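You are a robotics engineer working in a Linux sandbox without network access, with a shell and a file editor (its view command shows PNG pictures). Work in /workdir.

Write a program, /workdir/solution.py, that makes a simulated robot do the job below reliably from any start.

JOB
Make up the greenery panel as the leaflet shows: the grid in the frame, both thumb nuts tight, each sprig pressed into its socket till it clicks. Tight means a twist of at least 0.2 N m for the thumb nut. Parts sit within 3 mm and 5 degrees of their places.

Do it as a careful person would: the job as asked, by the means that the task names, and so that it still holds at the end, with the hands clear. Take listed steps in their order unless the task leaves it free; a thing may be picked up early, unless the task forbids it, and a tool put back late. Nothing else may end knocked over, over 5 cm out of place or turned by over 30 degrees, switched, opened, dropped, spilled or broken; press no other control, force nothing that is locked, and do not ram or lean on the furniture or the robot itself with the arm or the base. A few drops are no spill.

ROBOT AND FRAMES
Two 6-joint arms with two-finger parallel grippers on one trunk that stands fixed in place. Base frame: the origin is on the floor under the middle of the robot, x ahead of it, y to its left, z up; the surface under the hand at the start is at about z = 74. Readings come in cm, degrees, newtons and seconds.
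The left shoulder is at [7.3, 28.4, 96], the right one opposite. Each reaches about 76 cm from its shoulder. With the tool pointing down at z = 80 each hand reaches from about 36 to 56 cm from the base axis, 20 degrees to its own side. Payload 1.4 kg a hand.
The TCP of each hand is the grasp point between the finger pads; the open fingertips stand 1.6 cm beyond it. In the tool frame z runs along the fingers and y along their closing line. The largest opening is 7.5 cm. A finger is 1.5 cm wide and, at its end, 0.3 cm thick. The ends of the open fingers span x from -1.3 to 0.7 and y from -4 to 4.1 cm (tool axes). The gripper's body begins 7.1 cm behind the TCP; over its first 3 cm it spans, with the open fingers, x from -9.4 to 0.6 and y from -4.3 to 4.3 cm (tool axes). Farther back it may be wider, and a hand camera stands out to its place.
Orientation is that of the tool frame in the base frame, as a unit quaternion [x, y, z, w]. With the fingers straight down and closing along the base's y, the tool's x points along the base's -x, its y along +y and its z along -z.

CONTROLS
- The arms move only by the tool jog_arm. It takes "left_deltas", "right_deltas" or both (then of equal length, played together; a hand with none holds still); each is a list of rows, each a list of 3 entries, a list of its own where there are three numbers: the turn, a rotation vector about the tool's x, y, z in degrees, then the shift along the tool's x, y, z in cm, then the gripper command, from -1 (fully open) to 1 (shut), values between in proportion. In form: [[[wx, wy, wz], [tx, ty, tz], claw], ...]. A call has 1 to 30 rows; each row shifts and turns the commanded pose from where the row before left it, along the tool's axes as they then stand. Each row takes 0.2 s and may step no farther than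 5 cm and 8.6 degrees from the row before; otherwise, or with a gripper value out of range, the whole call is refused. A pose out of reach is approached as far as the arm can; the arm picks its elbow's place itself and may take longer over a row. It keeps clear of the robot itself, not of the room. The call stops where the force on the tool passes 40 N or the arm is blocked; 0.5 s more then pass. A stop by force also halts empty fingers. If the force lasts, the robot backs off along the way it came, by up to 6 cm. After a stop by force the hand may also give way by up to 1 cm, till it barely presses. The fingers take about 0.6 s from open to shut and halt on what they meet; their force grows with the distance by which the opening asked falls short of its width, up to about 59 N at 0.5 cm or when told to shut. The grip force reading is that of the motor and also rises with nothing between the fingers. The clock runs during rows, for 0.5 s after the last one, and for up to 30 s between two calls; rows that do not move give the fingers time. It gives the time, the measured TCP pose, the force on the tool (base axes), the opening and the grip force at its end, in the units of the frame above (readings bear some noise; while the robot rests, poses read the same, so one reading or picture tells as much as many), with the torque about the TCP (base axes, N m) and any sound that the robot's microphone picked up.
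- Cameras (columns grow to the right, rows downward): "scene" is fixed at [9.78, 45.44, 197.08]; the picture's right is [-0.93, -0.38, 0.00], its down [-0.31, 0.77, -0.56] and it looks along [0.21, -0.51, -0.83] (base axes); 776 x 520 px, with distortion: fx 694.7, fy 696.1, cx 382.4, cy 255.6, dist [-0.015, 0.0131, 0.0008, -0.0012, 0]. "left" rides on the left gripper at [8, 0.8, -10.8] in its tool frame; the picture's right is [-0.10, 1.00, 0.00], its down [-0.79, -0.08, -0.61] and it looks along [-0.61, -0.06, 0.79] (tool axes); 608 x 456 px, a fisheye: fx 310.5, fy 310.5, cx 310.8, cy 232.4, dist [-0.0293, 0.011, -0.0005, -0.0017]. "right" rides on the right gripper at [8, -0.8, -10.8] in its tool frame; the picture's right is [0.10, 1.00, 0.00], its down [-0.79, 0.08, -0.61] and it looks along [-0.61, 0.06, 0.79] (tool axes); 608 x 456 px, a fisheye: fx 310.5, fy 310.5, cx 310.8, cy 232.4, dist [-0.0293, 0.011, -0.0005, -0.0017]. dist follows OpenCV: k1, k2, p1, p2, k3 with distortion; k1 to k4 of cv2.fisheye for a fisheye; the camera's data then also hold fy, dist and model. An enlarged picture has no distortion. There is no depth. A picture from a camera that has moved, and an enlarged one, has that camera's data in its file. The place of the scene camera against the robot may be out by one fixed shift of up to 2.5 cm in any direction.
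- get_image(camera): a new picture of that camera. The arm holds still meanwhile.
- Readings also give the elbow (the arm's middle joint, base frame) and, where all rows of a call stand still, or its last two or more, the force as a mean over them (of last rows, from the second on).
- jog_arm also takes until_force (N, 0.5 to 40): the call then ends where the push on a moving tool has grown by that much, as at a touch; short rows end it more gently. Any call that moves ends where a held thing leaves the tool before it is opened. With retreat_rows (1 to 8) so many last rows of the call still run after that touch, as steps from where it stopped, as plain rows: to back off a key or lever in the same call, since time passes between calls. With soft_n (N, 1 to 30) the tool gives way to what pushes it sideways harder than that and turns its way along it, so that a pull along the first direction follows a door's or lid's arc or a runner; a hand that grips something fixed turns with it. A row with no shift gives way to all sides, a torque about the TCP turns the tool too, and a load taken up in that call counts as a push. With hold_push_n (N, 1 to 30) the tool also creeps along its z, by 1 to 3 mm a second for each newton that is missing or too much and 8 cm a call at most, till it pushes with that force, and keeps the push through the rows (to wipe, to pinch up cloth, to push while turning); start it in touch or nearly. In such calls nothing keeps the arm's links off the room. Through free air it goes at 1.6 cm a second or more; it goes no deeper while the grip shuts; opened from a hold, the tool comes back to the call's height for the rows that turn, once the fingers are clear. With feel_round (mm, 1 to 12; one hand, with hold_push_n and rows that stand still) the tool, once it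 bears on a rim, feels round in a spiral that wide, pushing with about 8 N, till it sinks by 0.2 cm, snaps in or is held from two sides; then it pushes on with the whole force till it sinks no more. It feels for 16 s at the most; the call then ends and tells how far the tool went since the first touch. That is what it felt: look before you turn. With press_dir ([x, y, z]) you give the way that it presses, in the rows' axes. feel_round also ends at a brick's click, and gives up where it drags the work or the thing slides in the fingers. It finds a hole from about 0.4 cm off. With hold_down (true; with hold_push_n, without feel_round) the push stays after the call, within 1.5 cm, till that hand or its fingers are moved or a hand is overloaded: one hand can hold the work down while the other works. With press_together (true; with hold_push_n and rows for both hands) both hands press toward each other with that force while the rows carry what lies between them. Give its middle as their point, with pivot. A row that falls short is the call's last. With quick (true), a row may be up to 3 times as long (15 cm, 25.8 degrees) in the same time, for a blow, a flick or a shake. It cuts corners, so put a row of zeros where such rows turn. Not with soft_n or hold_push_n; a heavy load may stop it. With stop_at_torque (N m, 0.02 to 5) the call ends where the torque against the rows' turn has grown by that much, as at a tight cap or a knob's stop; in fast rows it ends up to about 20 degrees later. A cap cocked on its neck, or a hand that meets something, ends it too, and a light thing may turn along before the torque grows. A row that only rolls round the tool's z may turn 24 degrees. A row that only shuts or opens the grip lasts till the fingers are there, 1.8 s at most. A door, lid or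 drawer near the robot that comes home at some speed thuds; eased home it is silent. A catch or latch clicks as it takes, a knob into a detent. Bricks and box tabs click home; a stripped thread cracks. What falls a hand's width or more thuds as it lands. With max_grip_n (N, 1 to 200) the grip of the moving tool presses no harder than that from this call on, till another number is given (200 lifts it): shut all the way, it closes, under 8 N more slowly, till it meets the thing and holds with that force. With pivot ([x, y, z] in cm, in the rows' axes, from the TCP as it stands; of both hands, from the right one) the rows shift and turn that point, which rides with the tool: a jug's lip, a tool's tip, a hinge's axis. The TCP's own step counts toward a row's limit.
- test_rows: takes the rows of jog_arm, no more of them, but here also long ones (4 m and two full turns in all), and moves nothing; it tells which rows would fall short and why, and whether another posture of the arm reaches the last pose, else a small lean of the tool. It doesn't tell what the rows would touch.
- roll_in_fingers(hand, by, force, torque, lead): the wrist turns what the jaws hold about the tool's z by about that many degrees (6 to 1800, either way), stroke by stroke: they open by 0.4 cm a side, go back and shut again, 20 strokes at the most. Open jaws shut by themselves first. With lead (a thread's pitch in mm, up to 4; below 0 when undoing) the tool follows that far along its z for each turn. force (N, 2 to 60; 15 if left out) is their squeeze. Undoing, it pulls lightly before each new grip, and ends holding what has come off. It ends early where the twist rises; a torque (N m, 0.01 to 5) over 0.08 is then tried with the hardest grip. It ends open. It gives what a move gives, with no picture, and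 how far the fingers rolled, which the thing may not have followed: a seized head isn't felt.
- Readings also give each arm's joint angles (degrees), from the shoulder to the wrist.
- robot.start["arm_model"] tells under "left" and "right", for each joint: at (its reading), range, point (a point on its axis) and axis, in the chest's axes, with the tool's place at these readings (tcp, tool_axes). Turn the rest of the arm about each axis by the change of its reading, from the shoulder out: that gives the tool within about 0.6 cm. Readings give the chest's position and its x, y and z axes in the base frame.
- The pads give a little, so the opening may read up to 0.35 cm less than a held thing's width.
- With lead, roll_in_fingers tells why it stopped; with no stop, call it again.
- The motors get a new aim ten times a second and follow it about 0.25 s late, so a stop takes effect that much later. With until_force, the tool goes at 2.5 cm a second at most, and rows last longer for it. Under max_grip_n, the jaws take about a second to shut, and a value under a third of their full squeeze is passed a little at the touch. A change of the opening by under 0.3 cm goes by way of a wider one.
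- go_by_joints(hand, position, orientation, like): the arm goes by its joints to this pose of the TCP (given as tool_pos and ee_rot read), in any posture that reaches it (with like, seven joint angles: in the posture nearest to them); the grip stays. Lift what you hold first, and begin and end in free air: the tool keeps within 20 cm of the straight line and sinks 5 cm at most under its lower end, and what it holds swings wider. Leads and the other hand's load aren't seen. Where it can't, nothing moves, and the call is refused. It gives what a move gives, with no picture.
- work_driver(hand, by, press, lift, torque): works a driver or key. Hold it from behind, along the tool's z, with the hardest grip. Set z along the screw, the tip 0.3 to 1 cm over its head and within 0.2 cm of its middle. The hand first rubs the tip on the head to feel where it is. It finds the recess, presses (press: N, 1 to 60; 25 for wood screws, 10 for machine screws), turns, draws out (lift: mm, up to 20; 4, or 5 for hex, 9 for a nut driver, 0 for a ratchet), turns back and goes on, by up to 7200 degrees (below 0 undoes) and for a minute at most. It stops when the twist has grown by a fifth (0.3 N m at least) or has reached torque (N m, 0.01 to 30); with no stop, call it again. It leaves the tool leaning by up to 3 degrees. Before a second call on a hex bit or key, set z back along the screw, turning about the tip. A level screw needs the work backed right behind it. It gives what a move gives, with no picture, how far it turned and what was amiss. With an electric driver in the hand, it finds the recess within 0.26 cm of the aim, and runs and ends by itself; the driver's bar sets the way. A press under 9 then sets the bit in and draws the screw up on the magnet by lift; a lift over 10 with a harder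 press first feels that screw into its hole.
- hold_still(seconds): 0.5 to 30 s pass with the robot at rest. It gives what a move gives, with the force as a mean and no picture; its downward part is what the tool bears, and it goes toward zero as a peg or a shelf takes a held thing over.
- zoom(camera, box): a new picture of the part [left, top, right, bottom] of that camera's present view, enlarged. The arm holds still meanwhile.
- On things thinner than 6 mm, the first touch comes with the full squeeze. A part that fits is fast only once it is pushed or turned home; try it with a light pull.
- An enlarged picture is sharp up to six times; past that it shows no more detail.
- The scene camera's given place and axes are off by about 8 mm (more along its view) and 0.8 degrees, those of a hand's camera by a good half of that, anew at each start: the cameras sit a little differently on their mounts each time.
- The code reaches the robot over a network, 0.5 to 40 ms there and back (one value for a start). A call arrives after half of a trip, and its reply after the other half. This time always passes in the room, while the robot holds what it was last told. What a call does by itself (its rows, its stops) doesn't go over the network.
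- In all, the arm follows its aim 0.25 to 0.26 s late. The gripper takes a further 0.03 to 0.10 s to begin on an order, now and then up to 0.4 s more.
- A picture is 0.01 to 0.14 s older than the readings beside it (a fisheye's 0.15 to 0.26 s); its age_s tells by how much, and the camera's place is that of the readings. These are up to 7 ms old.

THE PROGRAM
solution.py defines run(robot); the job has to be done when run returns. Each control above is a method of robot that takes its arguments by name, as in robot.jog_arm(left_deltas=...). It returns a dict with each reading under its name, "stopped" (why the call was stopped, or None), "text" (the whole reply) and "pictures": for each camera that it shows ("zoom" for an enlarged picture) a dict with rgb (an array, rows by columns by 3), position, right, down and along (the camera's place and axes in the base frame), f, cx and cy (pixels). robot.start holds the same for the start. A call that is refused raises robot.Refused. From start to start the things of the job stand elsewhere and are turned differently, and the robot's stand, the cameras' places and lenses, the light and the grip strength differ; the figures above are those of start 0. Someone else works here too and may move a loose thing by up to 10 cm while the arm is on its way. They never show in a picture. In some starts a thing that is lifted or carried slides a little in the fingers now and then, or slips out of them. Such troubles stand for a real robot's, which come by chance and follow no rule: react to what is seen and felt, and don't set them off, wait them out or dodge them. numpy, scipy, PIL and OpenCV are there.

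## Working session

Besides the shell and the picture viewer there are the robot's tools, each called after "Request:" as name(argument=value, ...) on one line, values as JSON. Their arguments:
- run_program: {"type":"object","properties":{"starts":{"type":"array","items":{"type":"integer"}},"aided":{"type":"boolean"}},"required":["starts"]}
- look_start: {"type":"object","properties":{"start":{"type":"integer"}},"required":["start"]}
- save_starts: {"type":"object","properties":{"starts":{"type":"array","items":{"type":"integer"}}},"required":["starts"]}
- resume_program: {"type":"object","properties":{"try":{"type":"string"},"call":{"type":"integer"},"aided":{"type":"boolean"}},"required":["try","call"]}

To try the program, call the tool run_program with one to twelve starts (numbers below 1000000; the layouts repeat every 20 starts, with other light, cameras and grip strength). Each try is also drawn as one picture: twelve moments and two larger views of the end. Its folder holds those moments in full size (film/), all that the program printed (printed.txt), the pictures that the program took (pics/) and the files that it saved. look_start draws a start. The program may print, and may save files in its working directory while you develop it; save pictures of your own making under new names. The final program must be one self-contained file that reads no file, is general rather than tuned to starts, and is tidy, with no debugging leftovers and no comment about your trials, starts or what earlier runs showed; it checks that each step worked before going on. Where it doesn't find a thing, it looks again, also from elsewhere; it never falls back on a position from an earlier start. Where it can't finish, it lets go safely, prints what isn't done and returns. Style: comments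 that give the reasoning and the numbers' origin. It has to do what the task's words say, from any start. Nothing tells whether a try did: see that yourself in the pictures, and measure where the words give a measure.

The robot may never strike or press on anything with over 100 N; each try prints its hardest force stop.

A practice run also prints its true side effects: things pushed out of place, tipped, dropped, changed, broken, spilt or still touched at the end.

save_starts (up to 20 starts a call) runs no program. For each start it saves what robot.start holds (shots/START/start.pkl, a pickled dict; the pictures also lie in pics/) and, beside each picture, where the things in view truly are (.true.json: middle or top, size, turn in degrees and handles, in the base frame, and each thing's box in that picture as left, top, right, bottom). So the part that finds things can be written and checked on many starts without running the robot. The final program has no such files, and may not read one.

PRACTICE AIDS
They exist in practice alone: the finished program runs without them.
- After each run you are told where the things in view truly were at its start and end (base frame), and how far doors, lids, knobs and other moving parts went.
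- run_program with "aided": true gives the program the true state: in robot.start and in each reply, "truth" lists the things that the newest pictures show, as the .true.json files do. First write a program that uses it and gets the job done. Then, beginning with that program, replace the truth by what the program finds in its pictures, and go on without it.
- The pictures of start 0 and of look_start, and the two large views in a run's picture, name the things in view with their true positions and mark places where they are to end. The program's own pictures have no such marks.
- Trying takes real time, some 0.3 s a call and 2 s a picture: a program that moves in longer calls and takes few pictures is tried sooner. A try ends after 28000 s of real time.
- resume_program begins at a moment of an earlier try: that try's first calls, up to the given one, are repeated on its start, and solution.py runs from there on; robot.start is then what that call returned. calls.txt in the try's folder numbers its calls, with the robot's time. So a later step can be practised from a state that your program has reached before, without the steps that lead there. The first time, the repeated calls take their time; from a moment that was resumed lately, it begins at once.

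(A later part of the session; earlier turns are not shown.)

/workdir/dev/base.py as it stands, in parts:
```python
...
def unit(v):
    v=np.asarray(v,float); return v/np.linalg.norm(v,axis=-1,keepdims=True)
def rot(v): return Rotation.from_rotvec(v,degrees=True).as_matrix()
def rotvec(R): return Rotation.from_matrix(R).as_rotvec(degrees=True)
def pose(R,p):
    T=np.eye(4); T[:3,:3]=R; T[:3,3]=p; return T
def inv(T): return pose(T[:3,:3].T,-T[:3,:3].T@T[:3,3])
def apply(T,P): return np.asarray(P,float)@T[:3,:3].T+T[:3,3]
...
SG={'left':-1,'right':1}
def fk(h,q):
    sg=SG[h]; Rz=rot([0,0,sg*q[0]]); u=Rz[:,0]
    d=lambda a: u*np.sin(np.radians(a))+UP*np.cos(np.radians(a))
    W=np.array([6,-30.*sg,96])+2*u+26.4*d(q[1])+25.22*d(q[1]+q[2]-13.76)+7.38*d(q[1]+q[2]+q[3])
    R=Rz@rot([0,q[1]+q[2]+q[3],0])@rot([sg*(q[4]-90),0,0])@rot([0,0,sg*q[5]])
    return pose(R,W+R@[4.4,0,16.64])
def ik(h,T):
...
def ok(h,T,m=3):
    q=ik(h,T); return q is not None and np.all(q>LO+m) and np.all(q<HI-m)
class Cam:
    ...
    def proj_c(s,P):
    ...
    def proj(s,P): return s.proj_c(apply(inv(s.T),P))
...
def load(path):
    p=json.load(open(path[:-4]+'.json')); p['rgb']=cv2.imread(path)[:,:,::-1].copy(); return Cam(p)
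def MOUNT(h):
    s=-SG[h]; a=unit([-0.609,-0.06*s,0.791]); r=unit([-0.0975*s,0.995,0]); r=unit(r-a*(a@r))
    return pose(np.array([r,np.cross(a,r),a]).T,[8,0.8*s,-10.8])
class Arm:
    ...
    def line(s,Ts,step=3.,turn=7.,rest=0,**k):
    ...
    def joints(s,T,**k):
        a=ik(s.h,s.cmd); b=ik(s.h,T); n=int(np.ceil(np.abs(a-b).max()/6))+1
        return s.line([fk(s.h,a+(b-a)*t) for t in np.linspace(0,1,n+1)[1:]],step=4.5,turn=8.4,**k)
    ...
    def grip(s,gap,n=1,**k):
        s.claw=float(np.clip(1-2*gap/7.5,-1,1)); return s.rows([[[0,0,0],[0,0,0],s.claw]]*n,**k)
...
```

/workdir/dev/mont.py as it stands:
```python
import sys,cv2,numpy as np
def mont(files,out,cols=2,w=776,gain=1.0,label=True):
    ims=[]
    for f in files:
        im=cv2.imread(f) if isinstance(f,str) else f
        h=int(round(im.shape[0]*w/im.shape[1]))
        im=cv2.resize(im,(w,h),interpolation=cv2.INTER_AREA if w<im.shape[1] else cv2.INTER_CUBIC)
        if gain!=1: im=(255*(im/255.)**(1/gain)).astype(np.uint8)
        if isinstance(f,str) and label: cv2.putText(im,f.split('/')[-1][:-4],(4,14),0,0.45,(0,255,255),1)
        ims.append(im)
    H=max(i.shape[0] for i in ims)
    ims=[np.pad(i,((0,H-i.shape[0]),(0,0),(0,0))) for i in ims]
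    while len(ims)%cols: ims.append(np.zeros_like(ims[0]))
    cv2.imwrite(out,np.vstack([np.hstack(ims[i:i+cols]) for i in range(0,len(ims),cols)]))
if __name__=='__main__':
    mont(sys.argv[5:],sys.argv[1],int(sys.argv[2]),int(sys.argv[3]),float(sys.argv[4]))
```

View /workdir/view/a.png

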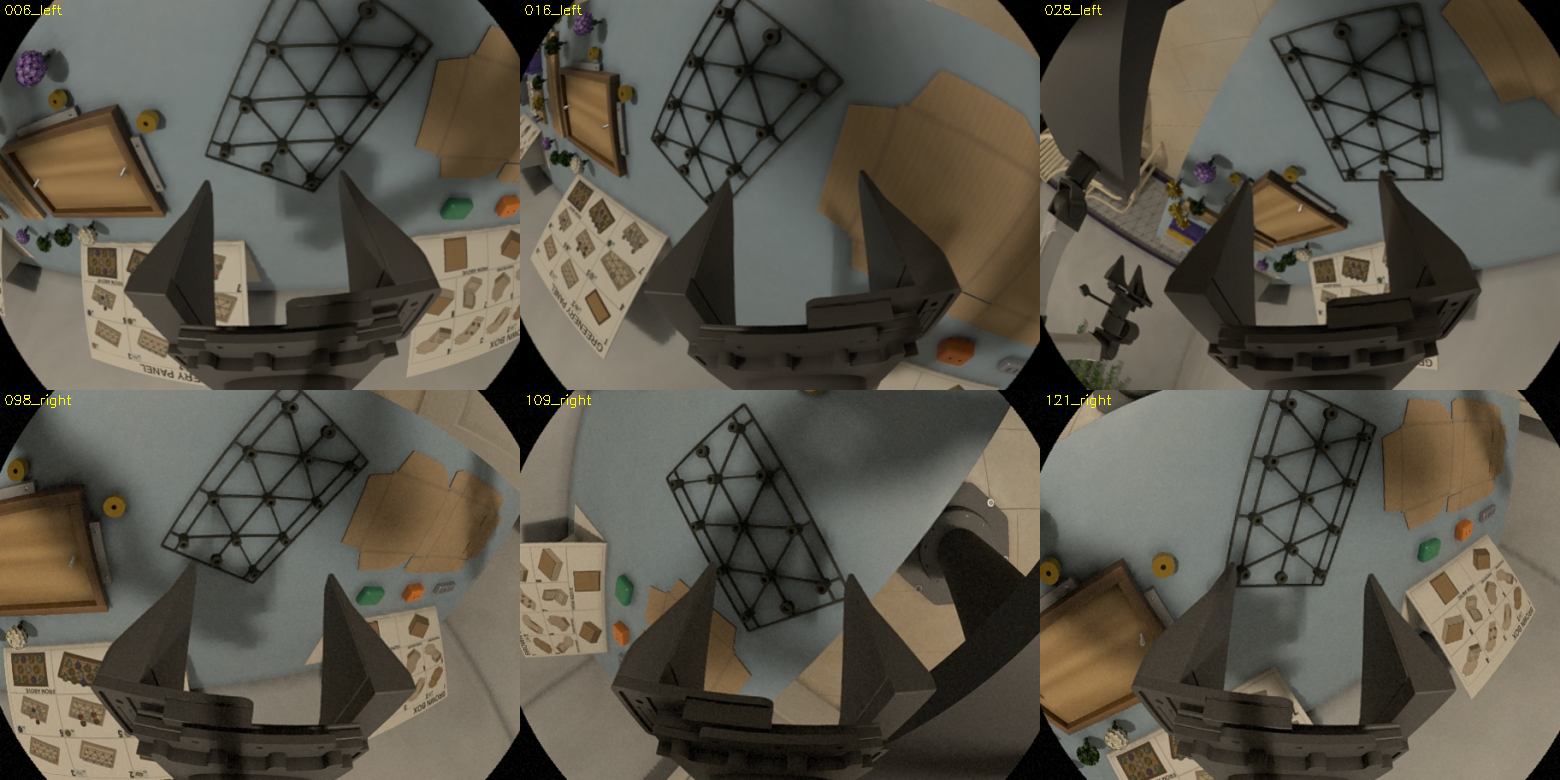

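```bash
cd /workdir && sed -i 's/7\.38/7.40/g; s/16\.64/16.63/g' dev/base.py && cat > dev/gridfit.py <<'E'
from base import *
from scipy.ndimage import map_coordinates
from scipy.optimize import least_squares
def bars(a=7.0,b=6.06,X=12.55,Y=7.85,E=11.2):
    S=[]
    for s in (1,-1):
        S+=[((-X,s*Y),(X,s*Y),.6),((s*X,-Y),(s*X,Y),.6),((0,0),(s*a,0),1.3),((s*a,0),(s*E,0),1.3)]
        for k in (-1,0,1):
            S+=[((k*a,0),((k+d)*a,s*b),1.3) for d in (-.5,.5)]+[(((k-.5)*a,s*b),((k+.5)*a,s*b),1.3)]
    return S
def samples(S,z=0.18):
    P=[];D=[]
    for (p,q,m),(p0,q0,_) in zip(S,bars()):
        p=np.r_[p,z];q=np.r_[q,z];L=np.linalg.norm(q-p);d=(q-p)/L
        for t in np.linspace(m,L-m,int(np.linalg.norm(np.subtract(q0,p0))/0.6)): P.append(p+t*d);D.append(d)
    return np.array(P),np.array(D)
GP,GD=samples(bars())
def sample(im,uv): 
    return cv2.remap(im,uv[...,0].astype(np.float32),uv[...,1].astype(np.float32),cv2.INTER_LINEAR,borderMode=cv2.BORDER_REPLICATE)
def nudge(T,x): return T@pose(rot(x[:3]),x[3:6])
def measure(cam,g,T,rng):
    Pc=apply(T,GP); Dc=GD@T[:3,:3].T; N=unit(np.cross(Dc,Pc))
    up=T[:3,2]; side=np.cross(Dc,up); hw=0.5*(0.33*np.abs((N*side).sum(1))+0.36*np.abs(N@up))
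    st=rng/20; s=np.arange(-20,21)*st; e=max(0.07,np.linalg.norm(Pc,axis=1).mean()/cam.f[0]*0.9)
    def at(o): return sample(g,cam.proj_c(Pc[:,None]+N[:,None]*(s[None]+o[:,None])[...,None]))
    a=at(-hw-e)-at(-hw+e); b=at(hw+e)-at(hw-e)
    sc=np.where(np.minimum(a,b)>0.1,a+b,0); i=np.clip((sc*(1-0.3*(s/rng)**2)).argmax(1),1,39); k=np.arange(len(i))
    y0,y1,y2=(a+b)[k,i-1],(a+b)[k,i],(a+b)[k,i+1]
    off=s[i]+st*np.clip(0.5*(y0-y2)/np.minimum(y0-2*y1+y2,-1e-6),-1,1)
    uv=cam.proj_c(Pc); good=(np.minimum(a,b)[k,i]>0.25)&(uv>3).all(1)&(uv<np.array(g.shape[::-1])-4).all(1)
    M=unit(np.cross(Dc,Pc+N*off[:,None]))
    return good,M,Pc+N*off[:,None]
def fit(cam,Tw,coarse=True):
    g=np.log(cv2.GaussianBlur(cam.rgb.astype(np.float32).mean(2),(0,0),0.6)+6)
    T=inv(cam.T)@Tw
    if coarse:
        bh=np.minimum(cv2.morphologyEx(g,cv2.MORPH_BLACKHAT,np.ones((13,13))),0.6); bh=cv2.GaussianBlur(bh,(0,0),2.5)
        best=(-1,)
        sh=np.stack(np.meshgrid(np.arange(-4,4.1,.35),np.arange(-4,4.1,.35),[0]),-1).reshape(-1,3)
        for yaw in range(-8,9,2):
            P=apply(T,(GP[::2]@rot([0,0,yaw]).T)[None]+sh[:,None]); sc=sample(bh,cam.proj_c(P)).mean(1); i=sc.argmax()
            if sc[i]>best[0]: best=(sc[i],np.r_[0,0,yaw,sh[i]])
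        T=nudge(T,best[1])
    for rng in (0.9,0.7,0.5,0.3,0.2):
        good,M,Q=measure(cam,g,T,rng)
        f=lambda x:(apply(nudge(T,x),GP[good])*M[good]).sum(1)
        r=least_squares(f,np.zeros(6),loss='cauchy',f_scale=rng/6); T=nudge(T,r.x)
    return T,good,M,np.median(np.abs(r.fun))
if __name__=='__main__':
    import sys
    np.set_printoptions(precision=3,suppress=True,linewidth=150)
    for run in sys.argv[1:]:
        log=pickle.load(open(run+'/log.pkl','rb')); out=[]
        for e in log:
            g=e['g']; Tw=pose(rot([0,0,g['yaw']]),[*g['centre'][:2],74]); T,good,M,res=fit(e['cam'],Tw)
            e.update(Tc=Tw@inv(T),good=good,M=M,res=res,Tcg=T,Tr=e['cam'].T); del e['cam']
        print([(int(e['good'].sum()),round(float(e['res']),3)) for e in log][::4],len(GP))
        pickle.dump(log,open(run+'/fit.pkl','wb'))
        sub=log[::5]
        def f(x):
            P,_=samples(bars(x[0],x[1],12.55,x[2]))
            return np.concatenate([(apply(nudge(e['Tcg'],x[3+6*i:9+6*i]),P[e['good']])*e['M'][e['good']]).sum(1) for i,e in enumerate(sub)])
        r=least_squares(f,np.r_[7,6.06,7.85,np.zeros(6*len(sub))],loss='cauchy',f_scale=0.03); print(r.x[:3],np.median(abs(r.fun)))
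E
cd dev && time python3 gridfit.py ../runs/004_start12 ../runs/004_start13
```

```text
[(313, 0.034), (278, 0.014), (300, 0.023), (327, 0.03), (316, 0.038), (301, 0.017), (311, 0.038), (318, 0.04), (321, 0.032), (336, 0.034), (334, 0.034), (315, 0.017), (310, 0.02), (187, 0.054), (318, 0.032)] 366
[6.829 5.914 7.868] 0.013211207719909801
[(302, 0.031), (261, 0.014), (291, 0.026), (289, 0.021), (309, 0.039), (344, 0.027), (301, 0.018), (292, 0.02), (304, 0.04), (302, 0.04), (314, 0.04), (327, 0.033), (336, 0.038), (294, 0.02), (325, 0.042)] 366
[6.827 5.916 7.863] 0.01263415288630354
real	0m16.178s
user	0m19.129s
sys	0m0.536s
```

```bash
cd /workdir/dev && sed -i 's/def bars(a=7.0,b=6.06,X=12.55,Y=7.85,E=11.2)/def bars(a=6.828,b=5.914,X=12.55,Y=7.865,E=11.0)/' gridfit.py && python3 gridfit.py ../runs/004_start12 ../runs/004_start13 && cat > errm.py <<'E'
from base import *
from scipy.optimize import least_squares
import sys
np.set_printoptions(precision=2,suppress=True,linewidth=170)
def nudge(T,x): return T@pose(rot(x[:3]),x[3:6])
for run in sys.argv[1:]:
    log=pickle.load(open(run+'/fit.pkl','rb'))
    for h in ('left','right'):
        L=[e for e in log if e['h']==h and e['good'].sum()>240 and e['res']<0.025]
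        print(run,h,len(L))
        E=[]
        for e in L:
            e['qq']=ik(h,e['Tr']@inv(MOUNT(h)))
            Tt=e['Tc']@inv(MOUNT(h)); Tr=e['Tr']@inv(MOUNT(h)); D=inv(Tr)@Tt
            E.append(np.r_[e['q'],rotvec(D[:3,:3]),D[:3,3],Tt[:3,3]-Tr[:3,3],e['T'][:3,3]-e['cmd'][:3,3],Tr[:3,3]-e['T'][:3,3]])
        E=np.array(E)
        if h=='left' and run==sys.argv[1]: print(E[:10])
        print('mean',E[:,6:].mean(0)); print('std ',E[:,6:].std(0))
        def mk(use):
            def f(x):
                o=[]
                for e in L:
                    T=nudge(fk(h,e['q']+x[:6]*use[0]),x[6:12]*use[1]); G=pose(np.eye(3),e['g']['centre']); T=G@pose(rot([0,0,x[12]]),[0,0,0])@inv(G)@T
                    T=pose(rot(x[13:16]*use[2]),x[16:19]*use[2])@T
                    D=inv(T)@e['Tc']@inv(MOUNT(h)); o.append(np.r_[rotvec(D[:3,:3])*0.3,D[:3,3]])
                return np.r_[np.concatenate(o),x*0.02]
            return f
        for use in ((1,0,0),(0,1,0),(1,1,0),(1,1,1)):
            r=least_squares(mk(use),np.zeros(19)); R=r.fun[:-19].reshape(-1,6)/[.3,.3,.3,1,1,1]
            print(use,r.x,'res',R.std(0))
E
python3 errm.py ../runs/004_start12 ../runs/004_start13
```

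```text
[(326, 0.016), (315, 0.017), (331, 0.019), (336, 0.019), (325, 0.018), (315, 0.015), (320, 0.017), (324, 0.018), (333, 0.02), (339, 0.018), (344, 0.019), (327, 0.019), (320, 0.016), (203, 0.049), (204, 0.043)] 366
[6.787 5.887 7.868] 0.013368041852180212
[(315, 0.016), (295, 0.016), (297, 0.019), (305, 0.018), (308, 0.018), (346, 0.019), (325, 0.018), (307, 0.016), (314, 0.018), (315, 0.018), (314, 0.021), (331, 0.015), (345, 0.02), (323, 0.02), (337, 0.019)] 366
[6.787 5.883 7.865] 0.012477936332172312
../runs/004_start12 left 30
[[ 23.9   14.9  110.6   37.9   86.2   32.1   -1.09  -0.43   1.99   0.55  -0.2   -0.28  -0.58  -0.23   0.2   -0.12   0.02  -0.06  -0.09  -0.05  -0.03]
 [ 34.6   30.3   82.7   55.9   93.2   36.8   -0.81  -0.35   2.01   0.53  -0.24  -0.29  -0.57  -0.25   0.2   -0.09  -0.08   0.13  -0.07  -0.04  -0.04]
 [ 33.9   20.    85.7   61.2   93.8  -47.6   -0.55   0.9    2.09   0.53  -0.19  -0.39  -0.35   0.52   0.28  -0.15  -0.17  -0.18  -0.1   -0.09  -0.05]
 [ 52.7    2.   125.4   31.5  111.2  -50.8   -0.46   0.68   2.15   0.81  -0.08  -0.36  -0.12   0.83   0.3   -0.12  -0.05  -0.21  -0.1   -0.07  -0.03]
 [ 15.7   24.4  106.4   29.4   72.7   52.5   -0.86  -0.37   1.96   0.55  -0.27  -0.22  -0.37  -0.43   0.32   0.     0.14   0.14  -0.05  -0.03  -0.03]
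 [ -3.5   30.1   98.6   54.4   63.2   13.8   -0.7   -0.14   2.03   0.44  -0.26  -0.19  -0.33  -0.25   0.35   0.09   0.     0.06  -0.08  -0.05  -0.07]
 [ 47.5    3.7  117.    45.    97.2  -18.5   -0.85   0.47   2.04   0.64  -0.05  -0.35  -0.39   0.58   0.2   -0.23  -0.04  -0.11  -0.07  -0.06  -0.07]
 [ 17.1   46.9   60.    74.4   86.4    6.7   -1.27  -0.09   2.     0.41  -0.31  -0.39  -0.45  -0.21   0.42  -0.     0.18   0.05  -0.08  -0.03  -0.02]
 [ 23.5   40.5   72.8   58.1   81.    55.1   -0.89  -0.49   1.82   0.38  -0.18  -0.15  -0.25  -0.32   0.2   -0.16   0.26  -0.01  -0.05  -0.04  -0.03]
 [  7.2   -1.1  134.4   24.    68.9   57.2   -0.7   -0.61   1.95   0.57  -0.26  -0.22  -0.31  -0.46   0.36  -0.31  -0.02  -0.1   -0.08  -0.01  -0.  ]]
mean [-0.71  0.12  2.05  0.61 -0.19 -0.28 -0.39  0.08  0.18 -0.06 -0.   -0.01 -0.08 -0.05 -0.04]
std  [0.31 0.64 0.14 0.1  0.1  0.1  0.27 0.47 0.2  0.1  0.13 0.12 0.02 0.02 0.02]
(1, 0, 0) [ 0.8  -1.    0.99  0.08  1.05 -1.09  0.    0.    0.    0.    0.    0.    0.07  0.    0.    0.    0.    0.    0.  ] res [0.21 0.22 0.17 0.23 0.31 0.11]
(0, 1, 0) [ 0.    0.    0.    0.    0.    0.   -0.65  0.13  2.37  0.63 -0.21 -0.25  0.47  0.    0.    0.    0.    0.    0.  ] res [0.3  0.58 0.13 0.11 0.09 0.09]
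(1, 1, 0) [ 0.39  0.18  0.05 -0.21  0.94 -0.89 -0.1   0.07  0.91  0.63 -0.35 -0.38  0.23  0.    0.    0.    0.    0.    0.  ] res [0.16 0.16 0.15 0.08 0.08 0.07]
(1, 1, 1) [-0.16  0.3   0.31 -0.09  0.72 -0.84 -0.1  -0.    0.87  0.63 -0.34 -0.55 -0.06  0.05 -0.51 -0.28  0.82 -0.14 -0.31] res [0.15 0.14 0.11 0.06 0.07 0.07]
../runs/004_start12 right 14
mean [ 0.47  2.18 -1.99  1.03 -0.63  0.8   0.56 -1.28 -1.17  0.07 -0.   -0.04 -0.06  0.06 -0.  ]
std  [3.35 1.56 1.05 1.18 0.57 0.27 0.45 0.52 0.29 0.17 0.08 0.11 0.03 0.01 0.01]
(1, 0, 0) [-0.95  2.66 -2.29  3.85  0.78 -2.    0.    0.    0.    0.    0.    0.    1.24  0.    0.    0.    0.    0.    0.  ] res [0.27 0.23 0.19 0.24 0.37 0.19]
(0, 1, 0) [ 0.    0.    0.    0.    0.    0.    1.13  2.16  1.19  1.05 -0.26  0.79  3.6   0.    0.    0.    0.    0.    0.  ] res [3.11 2.3  0.92 0.81 0.68 0.24]
(1, 1, 0) [-1.3   2.75 -3.65  5.06  0.6  -1.47  0.04 -0.06 -1.49  0.6   0.22  0.48  0.7   0.    0.    0.    0.    0.    0.  ] res [0.35 0.21 0.18 0.21 0.23 0.13]
(1, 1, 1) [-1.22  1.01 -0.36  4.31 -0.24 -1.26  0.08 -0.26 -1.27  0.55  0.13 -0.03  0.59 -0.36 -1.    0.22  2.72  0.06 -0.8 ] res [0.15 0.15 0.13 0.09 0.05 0.06]
../runs/004_start13 left 30
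mean [-0.52  0.04  0.66  0.22  0.46 -0.21 -0.09  0.4   0.09 -0.01 -0.01  0.   -0.07 -0.02 -0.04]
std  [0.22 0.24 0.12 0.11 0.09 0.06 0.31 0.18 0.14 0.1  0.07 0.11 0.02 0.02 0.02]
(1, 0, 0) [-0.17 -0.72  0.93 -0.26  0.46 -1.07  0.    0.    0.    0.    0.    0.    0.11  0.    0.    0.    0.    0.    0.  ] res [0.19 0.28 0.12 0.2  0.12 0.06]
(0, 1, 0) [ 0.    0.    0.    0.    0.    0.   -0.51 -0.    0.71  0.25  0.43 -0.19  0.05  0.    0.    0.    0.    0.    0.  ] res [0.24 0.25 0.13 0.12 0.13 0.06]
(1, 1, 0) [ 0.08 -0.34  0.83 -0.69  0.26 -0.25 -0.37  0.13  0.22  0.16  0.38 -0.25 -0.12  0.    0.    0.    0.    0.    0.  ] res [0.17 0.18 0.13 0.09 0.08 0.06]
(1, 1, 1) [-0.29  0.12  0.59 -0.54 -0.21 -0.08 -0.33  0.14  0.05  0.17  0.42 -0.28 -0.48  0.41 -0.67 -0.13  0.92  0.57 -0.4 ] res [0.13 0.15 0.11 0.06 0.06 0.04]
../runs/004_start13 right 30
mean [ 0.45  0.68 -0.02  0.76 -0.69 -0.06 -0.07 -1.07 -0.41 -0.14  0.07  0.09 -0.02  0.06 -0.  ]
std  [1.69 0.73 0.72 0.57 0.47 0.27 0.45 0.24 0.29 0.09 0.13 0.16 0.02 0.02 0.02]
(1, 0, 0) [-1.01  0.15  0.11  1.81 -0.41 -1.61 -0.    0.    0.    0.    0.    0.   -0.56  0.    0.    0.    0.    0.    0.  ] res [0.32 0.17 0.22 0.2  0.24 0.11]
(0, 1, 0) [ 0.    0.    0.    0.    0.    0.    0.7   0.6   0.8   0.75 -0.55 -0.03  0.95  0.    0.    0.    0.    0.    0.  ] res [1.62 1.04 0.73 0.44 0.49 0.28]
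(1, 1, 0) [-0.81  1.01 -0.82  1.95 -0.42 -0.51  0.33 -0.43 -0.48  0.39 -0.31 -0.33 -0.2   0.    0.    0.    0.    0.    0.  ] res [0.2  0.21 0.23 0.13 0.14 0.13]
(1, 1, 1) [-1.1   0.68  0.16  1.86 -1.17 -0.19  0.27 -0.56 -0.17  0.39 -0.31 -0.67  0.41 -0.57 -1.01 -0.12  1.93 -0.33 -0.75] res [0.13 0.1  0.15 0.09 0.07 0.06]
```

```bash
cd /workdir && sed -i 's/def bars(a=6.828,b=5.914,X=12.55,Y=7.865,E=11.0)/def bars(a=6.8,b=5.895,X=12.575,Y=7.88,E=11.0)/' dev/gridfit.py && cat > solution.py <<'E'
import sys; sys.path.insert(0,'/workdir/dev')
from base import *
def run(robot):
    L=Arm(robot,'left'); sc=Cam(robot.start['pictures']['scene']); rng=np.random.default_rng(0); log=[]
    for ax in ([0,1,0],[1,0,0],[0,0,1]):
        best=None
        for it in range(20000):
            p=np.array([rng.uniform(28,50),rng.uniform(5,50),rng.uniform(90,110)]); v=unit(sc.T[:3,3]-p)
            a=np.array(ax)*(rng.choice([-1,1]) if ax[1] else 1)
            R=rot(v*rng.uniform(0,360))@Rotation.align_vectors([v],[a])[0].as_matrix(); T=pose(R,p)
            if ok('left',T,5) and R[2,2]<0.35:
                s=np.linalg.norm(sc.T[:3,3]-p); uv=sc.proj(p)
                if 120<uv[0]<650 and 30<uv[1]<400 and (best is None or s>best[0]): best=(s,T)
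        if best is None: print('none',ax); continue
        L.joints(best[1],rest=2)
        for gap in (7.5,0):
            L.grip(gap); L.grip(gap,3)
            c=sc.proj(apply(L.T,[-2,0,-8])); w=17*sc.f[0]/best[0]
            z=Cam(robot.zoom(camera='scene',box=np.clip([c[0]-w,c[1]-w*.8,c[0]+w,c[1]+w*.8],0,[776,520,776,520]).tolist())['pictures']['zoom']); log.append((L.T,z))
    pickle.dump(log,open('log.pkl','wb'))
E
```

```text
(no output)
```

Request:
run_program(starts=[14], aided=true)

```text
start 14: the program ran to its end; ended at 22 s after 14 calls; force stops 0; side effects: none; picture: runs/005_start14/film.png
truly, at the start (base frame, cm): lattice grid middle [46.1, 26.2, 74.9], turned -106.0 degrees; thumb nut middle [30.0, 1.8, 75.0], turned 99.0 degrees; thumb nut middle [34.8, 7.7, 75.0], turned 103.0 degrees; boxwood sprig middle [53.3, -45.2, 76.7], turned -82.0 degrees; purple flower sprig middle [51.7, -26.6, 75.7], turned 117.0 degrees; yellow grass sprig middle [28.2, -22.7, 76.7], turned -20.0 degrees; boxwood sprig middle [61.4, -42.3, 76.7], turned -100.0 degrees; yellow grass sprig middle [44.5, -38.6, 76.7], turned -98.0 degrees; white flower sprig middle [30.8, -44.8, 76.7], turned 70.0 degrees; yellow grass sprig middle [73.9, -34.4, 76.7], turned -168.0 degrees; boxwood sprig middle [31.7, -36.3, 77.1], turned -90.0 degrees; yellow grass sprig middle [44.4, -44.9, 76.7], turned -97.0 degrees; purple flower sprig middle [38.8, -27.1, 76.7], turned -46.0 degrees; boxwood sprig middle [59.9, -27.2, 76.7], turned -50.0 degrees; purple tier middle [35.7, -55.0, 76.5], turned -90.0 degrees; yellow tier middle [35.7, -70.0, 76.5], turned -90.0 degrees
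truly, at the end (base frame, cm): lattice grid middle [46.1, 26.2, 74.9], turned -106.0 degrees; thumb nut middle [30.0, 1.8, 75.0], turned 99.0 degrees; thumb nut middle [34.8, 7.7, 75.0], turned 103.0 degrees; boxwood sprig middle [53.3, -45.2, 76.7], turned -82.0 degrees; purple flower sprig middle [51.7, -26.6, 75.7], turned 117.0 degrees; yellow grass sprig middle [28.2, -22.7, 76.7], turned -20.0 degrees; boxwood sprig middle [61.4, -42.3, 76.7], turned -100.0 degrees; yellow grass sprig middle [44.5, -38.6, 76.7], turned -98.0 degrees; white flower sprig middle [30.8, -44.8, 76.7], turned 70.0 degrees; yellow grass sprig middle [73.9, -34.4, 76.7], turned -168.0 degrees; boxwood sprig middle [31.7, -36.3, 77.1], turned -90.0 degrees; yellow grass sprig middle [44.4, -44.9, 76.7], turned -97.0 degrees; purple flower sprig middle [38.8, -27.1, 76.7], turned -46.0 degrees; boxwood sprig middle [59.9, -27.2, 76.7], turned -50.0 degrees; wall frame middle [49.2, -8.0, 75.3], turned -90.0 degrees; purple tier middle [35.7, -55.0, 76.5], turned -90.0 degrees
none [0, 0, 1]
```

```bash
cd /workdir/dev; cat > t1.py <<'E'
from base import *
from mont import mont
log=pickle.load(open('../runs/005_start14/log.pkl','rb')); ims=[]
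for k,(T,z) in enumerate(log):
    im=(255*(z.rgb[:,:,::-1]/255.)**0.55).astype(np.uint8).copy()
    a,b=[(0,2),(1,2),(0,1)][k//2]
    for i in range(-14,15,2):
        for j in range(-22 if b==2 else -10,3 if b==2 else 11,2):
            P=np.zeros(3);P[a]=i;P[b]=j; uv=z.proj(apply(T,P)).round().astype(int)
            cv2.circle(im,tuple(uv),2 if (i%10 or j%10) else 4,(0,0,255) if i and j else (0,255,0),-1)
    ims.append(im)
mont(ims,'../view/a.png')
E
python3 t1.py
```

```text
(no output)
```

View /workdir/view/a.png

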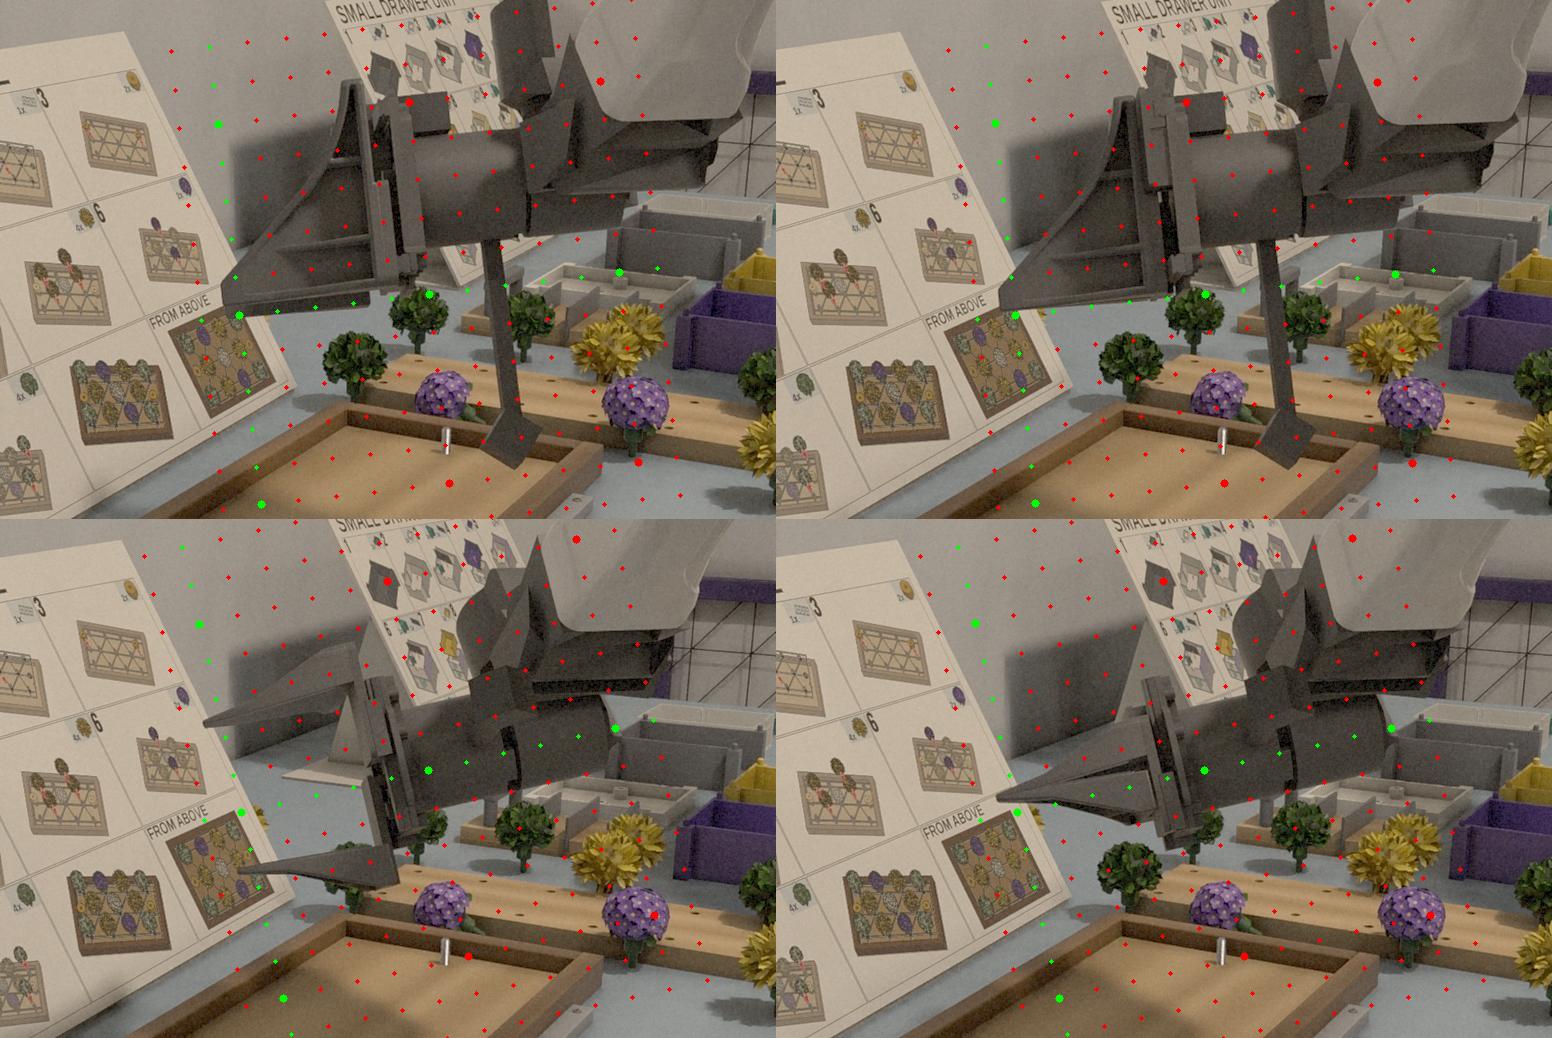

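```bash
cd /workdir/dev; cat > t1.py <<'E'
from base import *
from mont import mont
ims=[]
for f,g in (('078',7.5),('083',0)):
    z=load(f'../runs/003_start32/pics/{f}_zoom.png')
    for s in (-1,1):
        uv=z.proj_c(apply(inv(MOUNT('right')),[0.55,s*(g/2+.15),1.55])).round().astype(int); print(uv)
        im=cv2.copyMakeBorder(z.rgb[:,:,::-1],80,80,80,80,0)[uv[1]+20:uv[1]+160,uv[0]+10:uv[0]+150]; ims.append(im)
mont(ims[:3],'../view/a.png',3,420,1.8)
ims=[]
for s in range(12):
    for h in ('left','right'): ims.append(cv2.imread(f'../shots/{s}/pics/000_{h}.png')[160:260,190:430])
mont(ims,'../view/b.png',6,210,1.5)
cv2.imwrite('../view/a.png',np.vstack([cv2.imread('../view/a.png'),cv2.imread('../view/b.png')]))
E
python3 t1.py
```

```text
[101 206]
[578 247]
[301 226]
[320 228]
```

View /workdir/view/a.png

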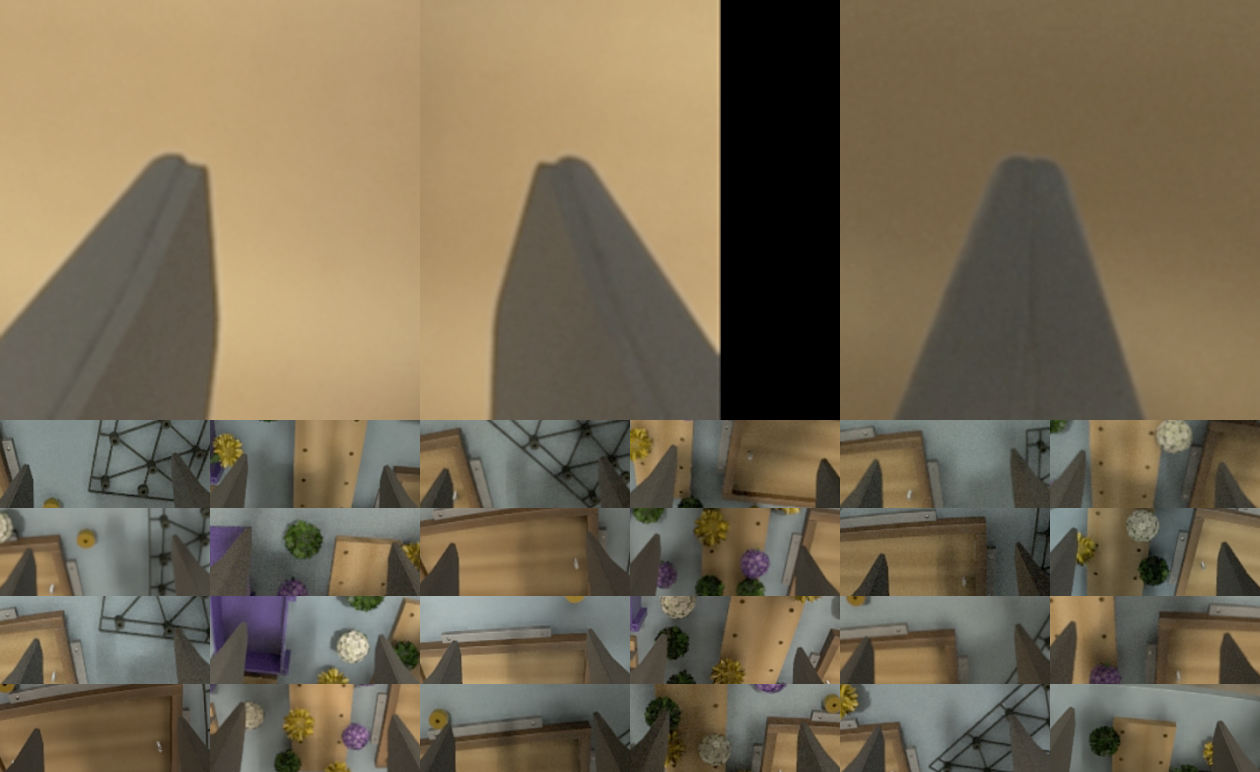

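```bash
cd /workdir/dev; cat > t1.py <<'E'
from base import *
np.set_printoptions(precision=2,suppress=True,linewidth=170)
im=np.full((800,700,3),255,np.uint8)
col={'box':(0,160,0),'yel':(0,200,230),'pur':(200,0,160),'whi':(130,130,130),'thu':(0,0,255),'wal':(30,80,140),'spr':(80,150,255),'tab':(255,120,0),'fin':(0,0,0)}
def pt(u,v): return int(300+u*300),int(250-v*230)
for u in np.arange(-1,1.3,.2): cv2.line(im,pt(u,-3),pt(u,3),(225,225,225)); cv2.putText(im,f'{u:.1f}',pt(u,1),0,.4,(0,0,0))
for v in np.arange(-2.4,1.1,.2): cv2.line(im,pt(-3,v),pt(3,v),(225,225,225)); cv2.putText(im,f'{v:.1f}',pt(-1,v),0,.4,(0,0,0))
tabs=[]; rng=np.random.default_rng(0); pts=[]
for s in range(20):
    for c in ('left','right','scene'):
        cam=load(f'../shots/{s}/pics/000_{c}.png'); L=np.log(cv2.GaussianBlur(cam.rgb.astype(np.float32),(0,0),1.0)+4)
        U=np.dstack([L[...,0]-L[...,1],L[...,2]-L[...,1]])
        d=U[...,1]-U[...,0]; m=(L[...,1]>3.6)&(abs(U[...,1])<0.3); th=np.percentile(d[m],95); m&=(d>th-0.12)
        t=np.median(U[m],0); tabs.append([*t,np.exp(np.median(L[...,1][m])),*U[m].std(0)])
        U=U-t+[-0.2,0.05]
        def add(k,px,n=12): pts.extend((k,p) for p in px[rng.integers(len(px),size=n)])
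        add('tab',U[m])
        if c=='scene': continue
        add('fin',U[300:340,180:215].reshape(-1,2))
        for th in json.load(open(f'../shots/{s}/pics/000_{c}.true.json'))['things']:
            k=th['name'][:3]
            if k in col and 'box' in th and 'tier' not in th['name']:
                l,t_,r,b=th['box']; x,y=(l+r)//2,(t_+b)//2; w=max(2,(r-l)//4 if k not in('wal','spr') else 6)
                if 20<x<590 and 20<y<190: add(k,U[y-w:y+w,x-w:x+w].reshape(-1,2),25) if y>w and x>w else 0
for i in rng.permutation(len(pts)): k,p=pts[i]; cv2.circle(im,pt(*p),1,col[k],-1)
tabs=np.array(tabs); print(tabs.mean(0),tabs.std(0),tabs.min(0),tabs.max(0))
cv2.imwrite('../view/a.png',im)
E
python3 t1.py; python3 gridfit.py ../runs/004_start12 ../runs/004_start13; grep -o '{"name": "wall frame[^}]*}' ../shots/1/pics/000_scene.true.json; cat ../shots/*/pics/*.true.json | grep -o '"name": "[^"]*", "centre": [^]]*], "size": [^]]*]' | sed 's/"centre": [^]]*],//' | sort | uniq -c
```

```text
[-0.09 -0.04 97.05  0.02  0.03] [ 0.03  0.02 10.55  0.01  0.01] [-0.16 -0.09 74.42  0.02  0.02] [ -0.04   0.02 126.63   0.06   0.04]
[(329, 0.013), (318, 0.012), (334, 0.012), (342, 0.01), (325, 0.011), (319, 0.012), (320, 0.014), (326, 0.012), (335, 0.012), (343, 0.012), (344, 0.012), (329, 0.013), (320, 0.012), (330, 0.011), (330, 0.011)] 368
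[6.78  5.883 7.869] 0.013275990802899429
[(319, 0.012), (296, 0.01), (299, 0.01), (306, 0.014), (309, 0.015), (348, 0.011), (329, 0.012), (309, 0.013), (315, 0.015), (319, 0.014), (318, 0.012), (332, 0.014), (347, 0.013), (324, 0.014), (340, 0.014)] 368
[6.781 5.878 7.865] 0.01220290421867487
{"name": "wall frame", "centre": [44.2, -23.0, 75.3], "size": [29.0, 19.6, 2.7], "yaw": -90.0, "tilt": 0, "foot_top_z": [74.0, 76.7], "box": [339, 236, 463, 325]}
    240 "name": "boxwood sprig",  "size": [4.3, 4.3, 5.5]
      3 "name": "drawer divider",  "size": [8.4, 0.3, 3.0]
     60 "name": "lattice grid",  "size": [25.5, 16.1, 1.8]
      3 "name": "leaflet",  "size": [42.0, 19.3, 26.5]
    120 "name": "purple flower sprig",  "size": [4.3, 4.3, 5.5]
     33 "name": "purple tier",  "size": [11.6, 13.0, 5.0]
     42 "name": "sprig holder",  "size": [9.6, 30.4, 1.6]
    120 "name": "thumb nut",  "size": [2.5, 2.5, 2.0]
     33 "name": "wall frame",  "size": [29.0, 19.6, 2.7]
     60 "name": "white flower sprig",  "size": [4.3, 4.3, 5.5]
    240 "name": "yellow grass sprig",  "size": [4.3, 4.3, 5.5]
      6 "name": "yellow tier",  "size": [11.6, 13.0, 5.0]
```

View /workdir/view/a.png

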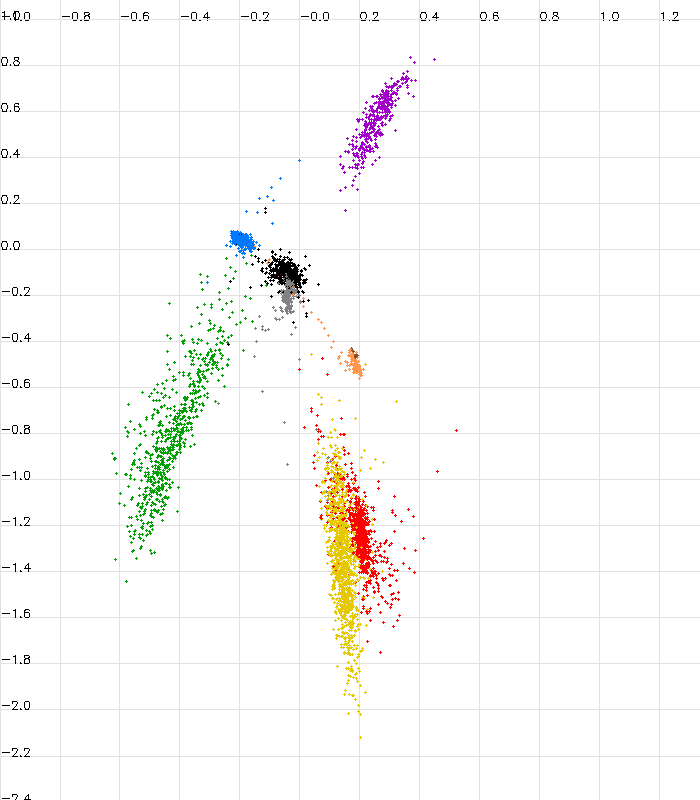

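```bash
cd /workdir/dev; cat > errm.py <<'E'
from base import *
from scipy.optimize import least_squares
import sys
np.set_printoptions(precision=2,suppress=True,linewidth=190)
def nudge(T,x): return T@pose(rot(x[:3]),x[3:6])
def levers(h,q):
    s=lambda a: np.sin(np.radians(a))
    l4=s(q[1]+q[2]+q[3]); l3=s(q[1]+q[2]-13.76)+0.3*l4; l2=s(q[1])*1.3+l3
    l5=np.cos(np.radians(q[4]))*np.cos(np.radians(q[1]+q[2]+q[3]))
    return np.array([0,l2,l3,l4,l5,0])
for run in sys.argv[1:]:
    log=pickle.load(open(run+'/fit.pkl','rb'))
    L=[e for e in log if e['good'].sum()>240 and e['res']<0.02]
    for e in L: e['qq']=ik(e['h'],e['T'])
    print(run,len(L))
    names=['joint','mrot','mpos','brot','bpos','sag']; sz=[6,3,3,3,3,6]; N=sum(sz)
    for sig in ([2,.4,.5,1e-4,1e-4,1e-4],[2,.4,.5,1e-4,1e-4,1],[2,.4,.5,1e-4,.5,1e-4],[2,.4,.5,1e-4,.5,1],[2,.4,.5,.5,.5,1]):
        S=np.r_[np.tile(np.repeat(sig,sz),2),0.3]
        def f(y):
            o=[]; X=y*S
            for e in L:
                h=e['h']; x=X[:N] if h=='left' else X[N:]
                T=pose(rot(x[12:15]),x[15:18]+[6,-30*SG[h],92])@pose(np.eye(3),[-6,30*SG[h],-92])@fk(h,e['qq']+x[:6]+x[18:24]*levers(h,e['qq']))
                M=pose(np.eye(3),x[9:12])@MOUNT(h)@pose(rot(x[6:9]),[0,0,0])
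                G=pose(np.eye(3),e['g']['centre']); T=G@pose(rot([0,0,X[-1]]),[0,0,0])@inv(G)@T@M
                D=inv(G)@T@inv(e['Tc'])@G; o.append(np.r_[rotvec(D[:3,:3])/0.15,D[:3,3]/0.06])
            return np.r_[np.concatenate(o),y]
        r=least_squares(f,np.zeros(len(S)),max_nfev=6); R=r.fun[:-len(S)].reshape(-1,6)*[.15,.15,.15,.06,.06,.06]; X=r.x*S
        print(sig,'res',R.std(0),round(r.cost)); 
        if sig[5]==1: print('  ',X[:N]);print('  ',X[N:])
E
time python3 errm.py ../runs/004_start12 ../runs/004_start13
```

```text
../runs/004_start12 47
[2, 0.4, 0.5, 0.0001, 0.0001, 0.0001] res [0.21 0.17 0.14 0.15 0.13 0.11] 440
[2, 0.4, 0.5, 0.0001, 0.0001, 1] res [0.21 0.19 0.14 0.09 0.11 0.08] 294
   [ 0.36  0.09 -1.   -0.06  0.94 -1.75  0.06 -0.02  0.15  0.6  -0.42 -0.32  0.   -0.   -0.    0.   -0.   -0.    0.    0.06  0.83  0.49  0.09 -0.  ]
   [-1.47  4.26 -2.53  4.73  0.48 -3.35 -0.06  0.07 -0.18  0.6   0.31  0.41 -0.   -0.    0.    0.    0.    0.   -0.   -0.72 -1.26  1.28  0.88  0.    0.28]
[2, 0.4, 0.5, 0.0001, 0.5, 0.0001] res [0.13 0.15 0.14 0.08 0.08 0.08] 201
[2, 0.4, 0.5, 0.0001, 0.5, 1] res [0.14 0.14 0.14 0.06 0.08 0.07] 178
   [ 0.15 -0.8  -0.26 -0.1   0.93 -1.76  0.04 -0.02  0.16  0.6  -0.43 -0.48  0.   -0.   -0.    0.18 -0.27 -0.19  0.    0.32  0.68  0.47  0.01  0.  ]
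   [-1.25  0.32  0.51  3.94  0.46 -3.33 -0.14  0.05 -0.19  0.58  0.31  0.06 -0.   -0.   -0.    1.04  0.78 -0.31 -0.    0.16 -0.56  0.19  0.26  0.    0.08]
[2, 0.4, 0.5, 0.5, 0.5, 1] res [0.1  0.12 0.1  0.05 0.07 0.04] 113
   [ 0.38 -0.53  0.23 -0.07  0.65 -1.53  0.02 -0.03  0.13  0.6  -0.38 -0.41  0.18 -0.52 -0.02  0.29 -0.11 -0.16  0.    0.35  0.2   0.62 -0.28  0.  ]
   [-0.76  0.42  0.18  3.93 -0.22 -2.6  -0.15  0.03 -0.15  0.57  0.21  0.06 -0.6  -0.77 -0.05  1.36  0.51 -0.35 -0.    0.11 -0.19  0.27  0.1   0.    0.18]
../runs/004_start13 60
[2, 0.4, 0.5, 0.0001, 0.0001, 0.0001] res [0.2  0.15 0.18 0.11 0.1  0.11] 423
[2, 0.4, 0.5, 0.0001, 0.0001, 1] res [0.19 0.13 0.18 0.08 0.1  0.1 ] 352
   [ 0.   -0.59 -0.36 -0.65  0.17 -0.45  0.19  0.31  0.21  0.14  0.29 -0.25  0.   -0.   -0.   -0.   -0.   -0.   -0.    0.16  1.02  0.33 -0.01  0.  ]
   [-0.93  1.42 -0.03  1.83 -0.48 -1.05 -0.37 -0.26 -0.23  0.46 -0.17 -0.29 -0.   -0.    0.    0.    0.    0.   -0.   -0.18 -0.92  0.73  0.3   0.   -0.2 ]
[2, 0.4, 0.5, 0.0001, 0.5, 0.0001] res [0.16 0.14 0.19 0.08 0.09 0.1 ] 331
[2, 0.4, 0.5, 0.0001, 0.5, 1] res [0.15 0.13 0.19 0.07 0.1  0.1 ] 311
   [-0.02 -0.75 -0.36 -0.4   0.16 -0.56  0.2   0.3   0.21  0.13  0.29 -0.36  0.   -0.   -0.    0.01 -0.03 -0.23  0.    0.21  0.83  0.35  0.08  0.  ]
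   [-1.14 -0.3   1.21  1.8  -0.51 -1.13 -0.44 -0.27 -0.24  0.48 -0.16 -0.53 -0.   -0.   -0.    0.32  0.55 -0.31  0.    0.2  -0.79  0.29  0.1   0.   -0.09]
[2, 0.4, 0.5, 0.5, 0.5, 1] res [0.1  0.09 0.13 0.06 0.08 0.04] 161
   [ 0.26 -0.44  0.4  -0.41 -0.26 -0.18  0.19  0.28  0.16  0.13  0.36 -0.26  0.28 -0.84 -0.02  0.18  0.19 -0.22 -0.    0.32  0.19  0.48 -0.37 -0.  ]
   [-0.71  0.22  0.47  1.89 -1.13 -0.38 -0.48 -0.27 -0.19  0.47 -0.24 -0.56 -0.54 -0.97 -0.04  0.56  0.25 -0.41  0.    0.17 -0.36  0.45 -0.07  0.   -0.03]
real	0m29.691s
user	0m34.992s
sys	0m0.028s
```

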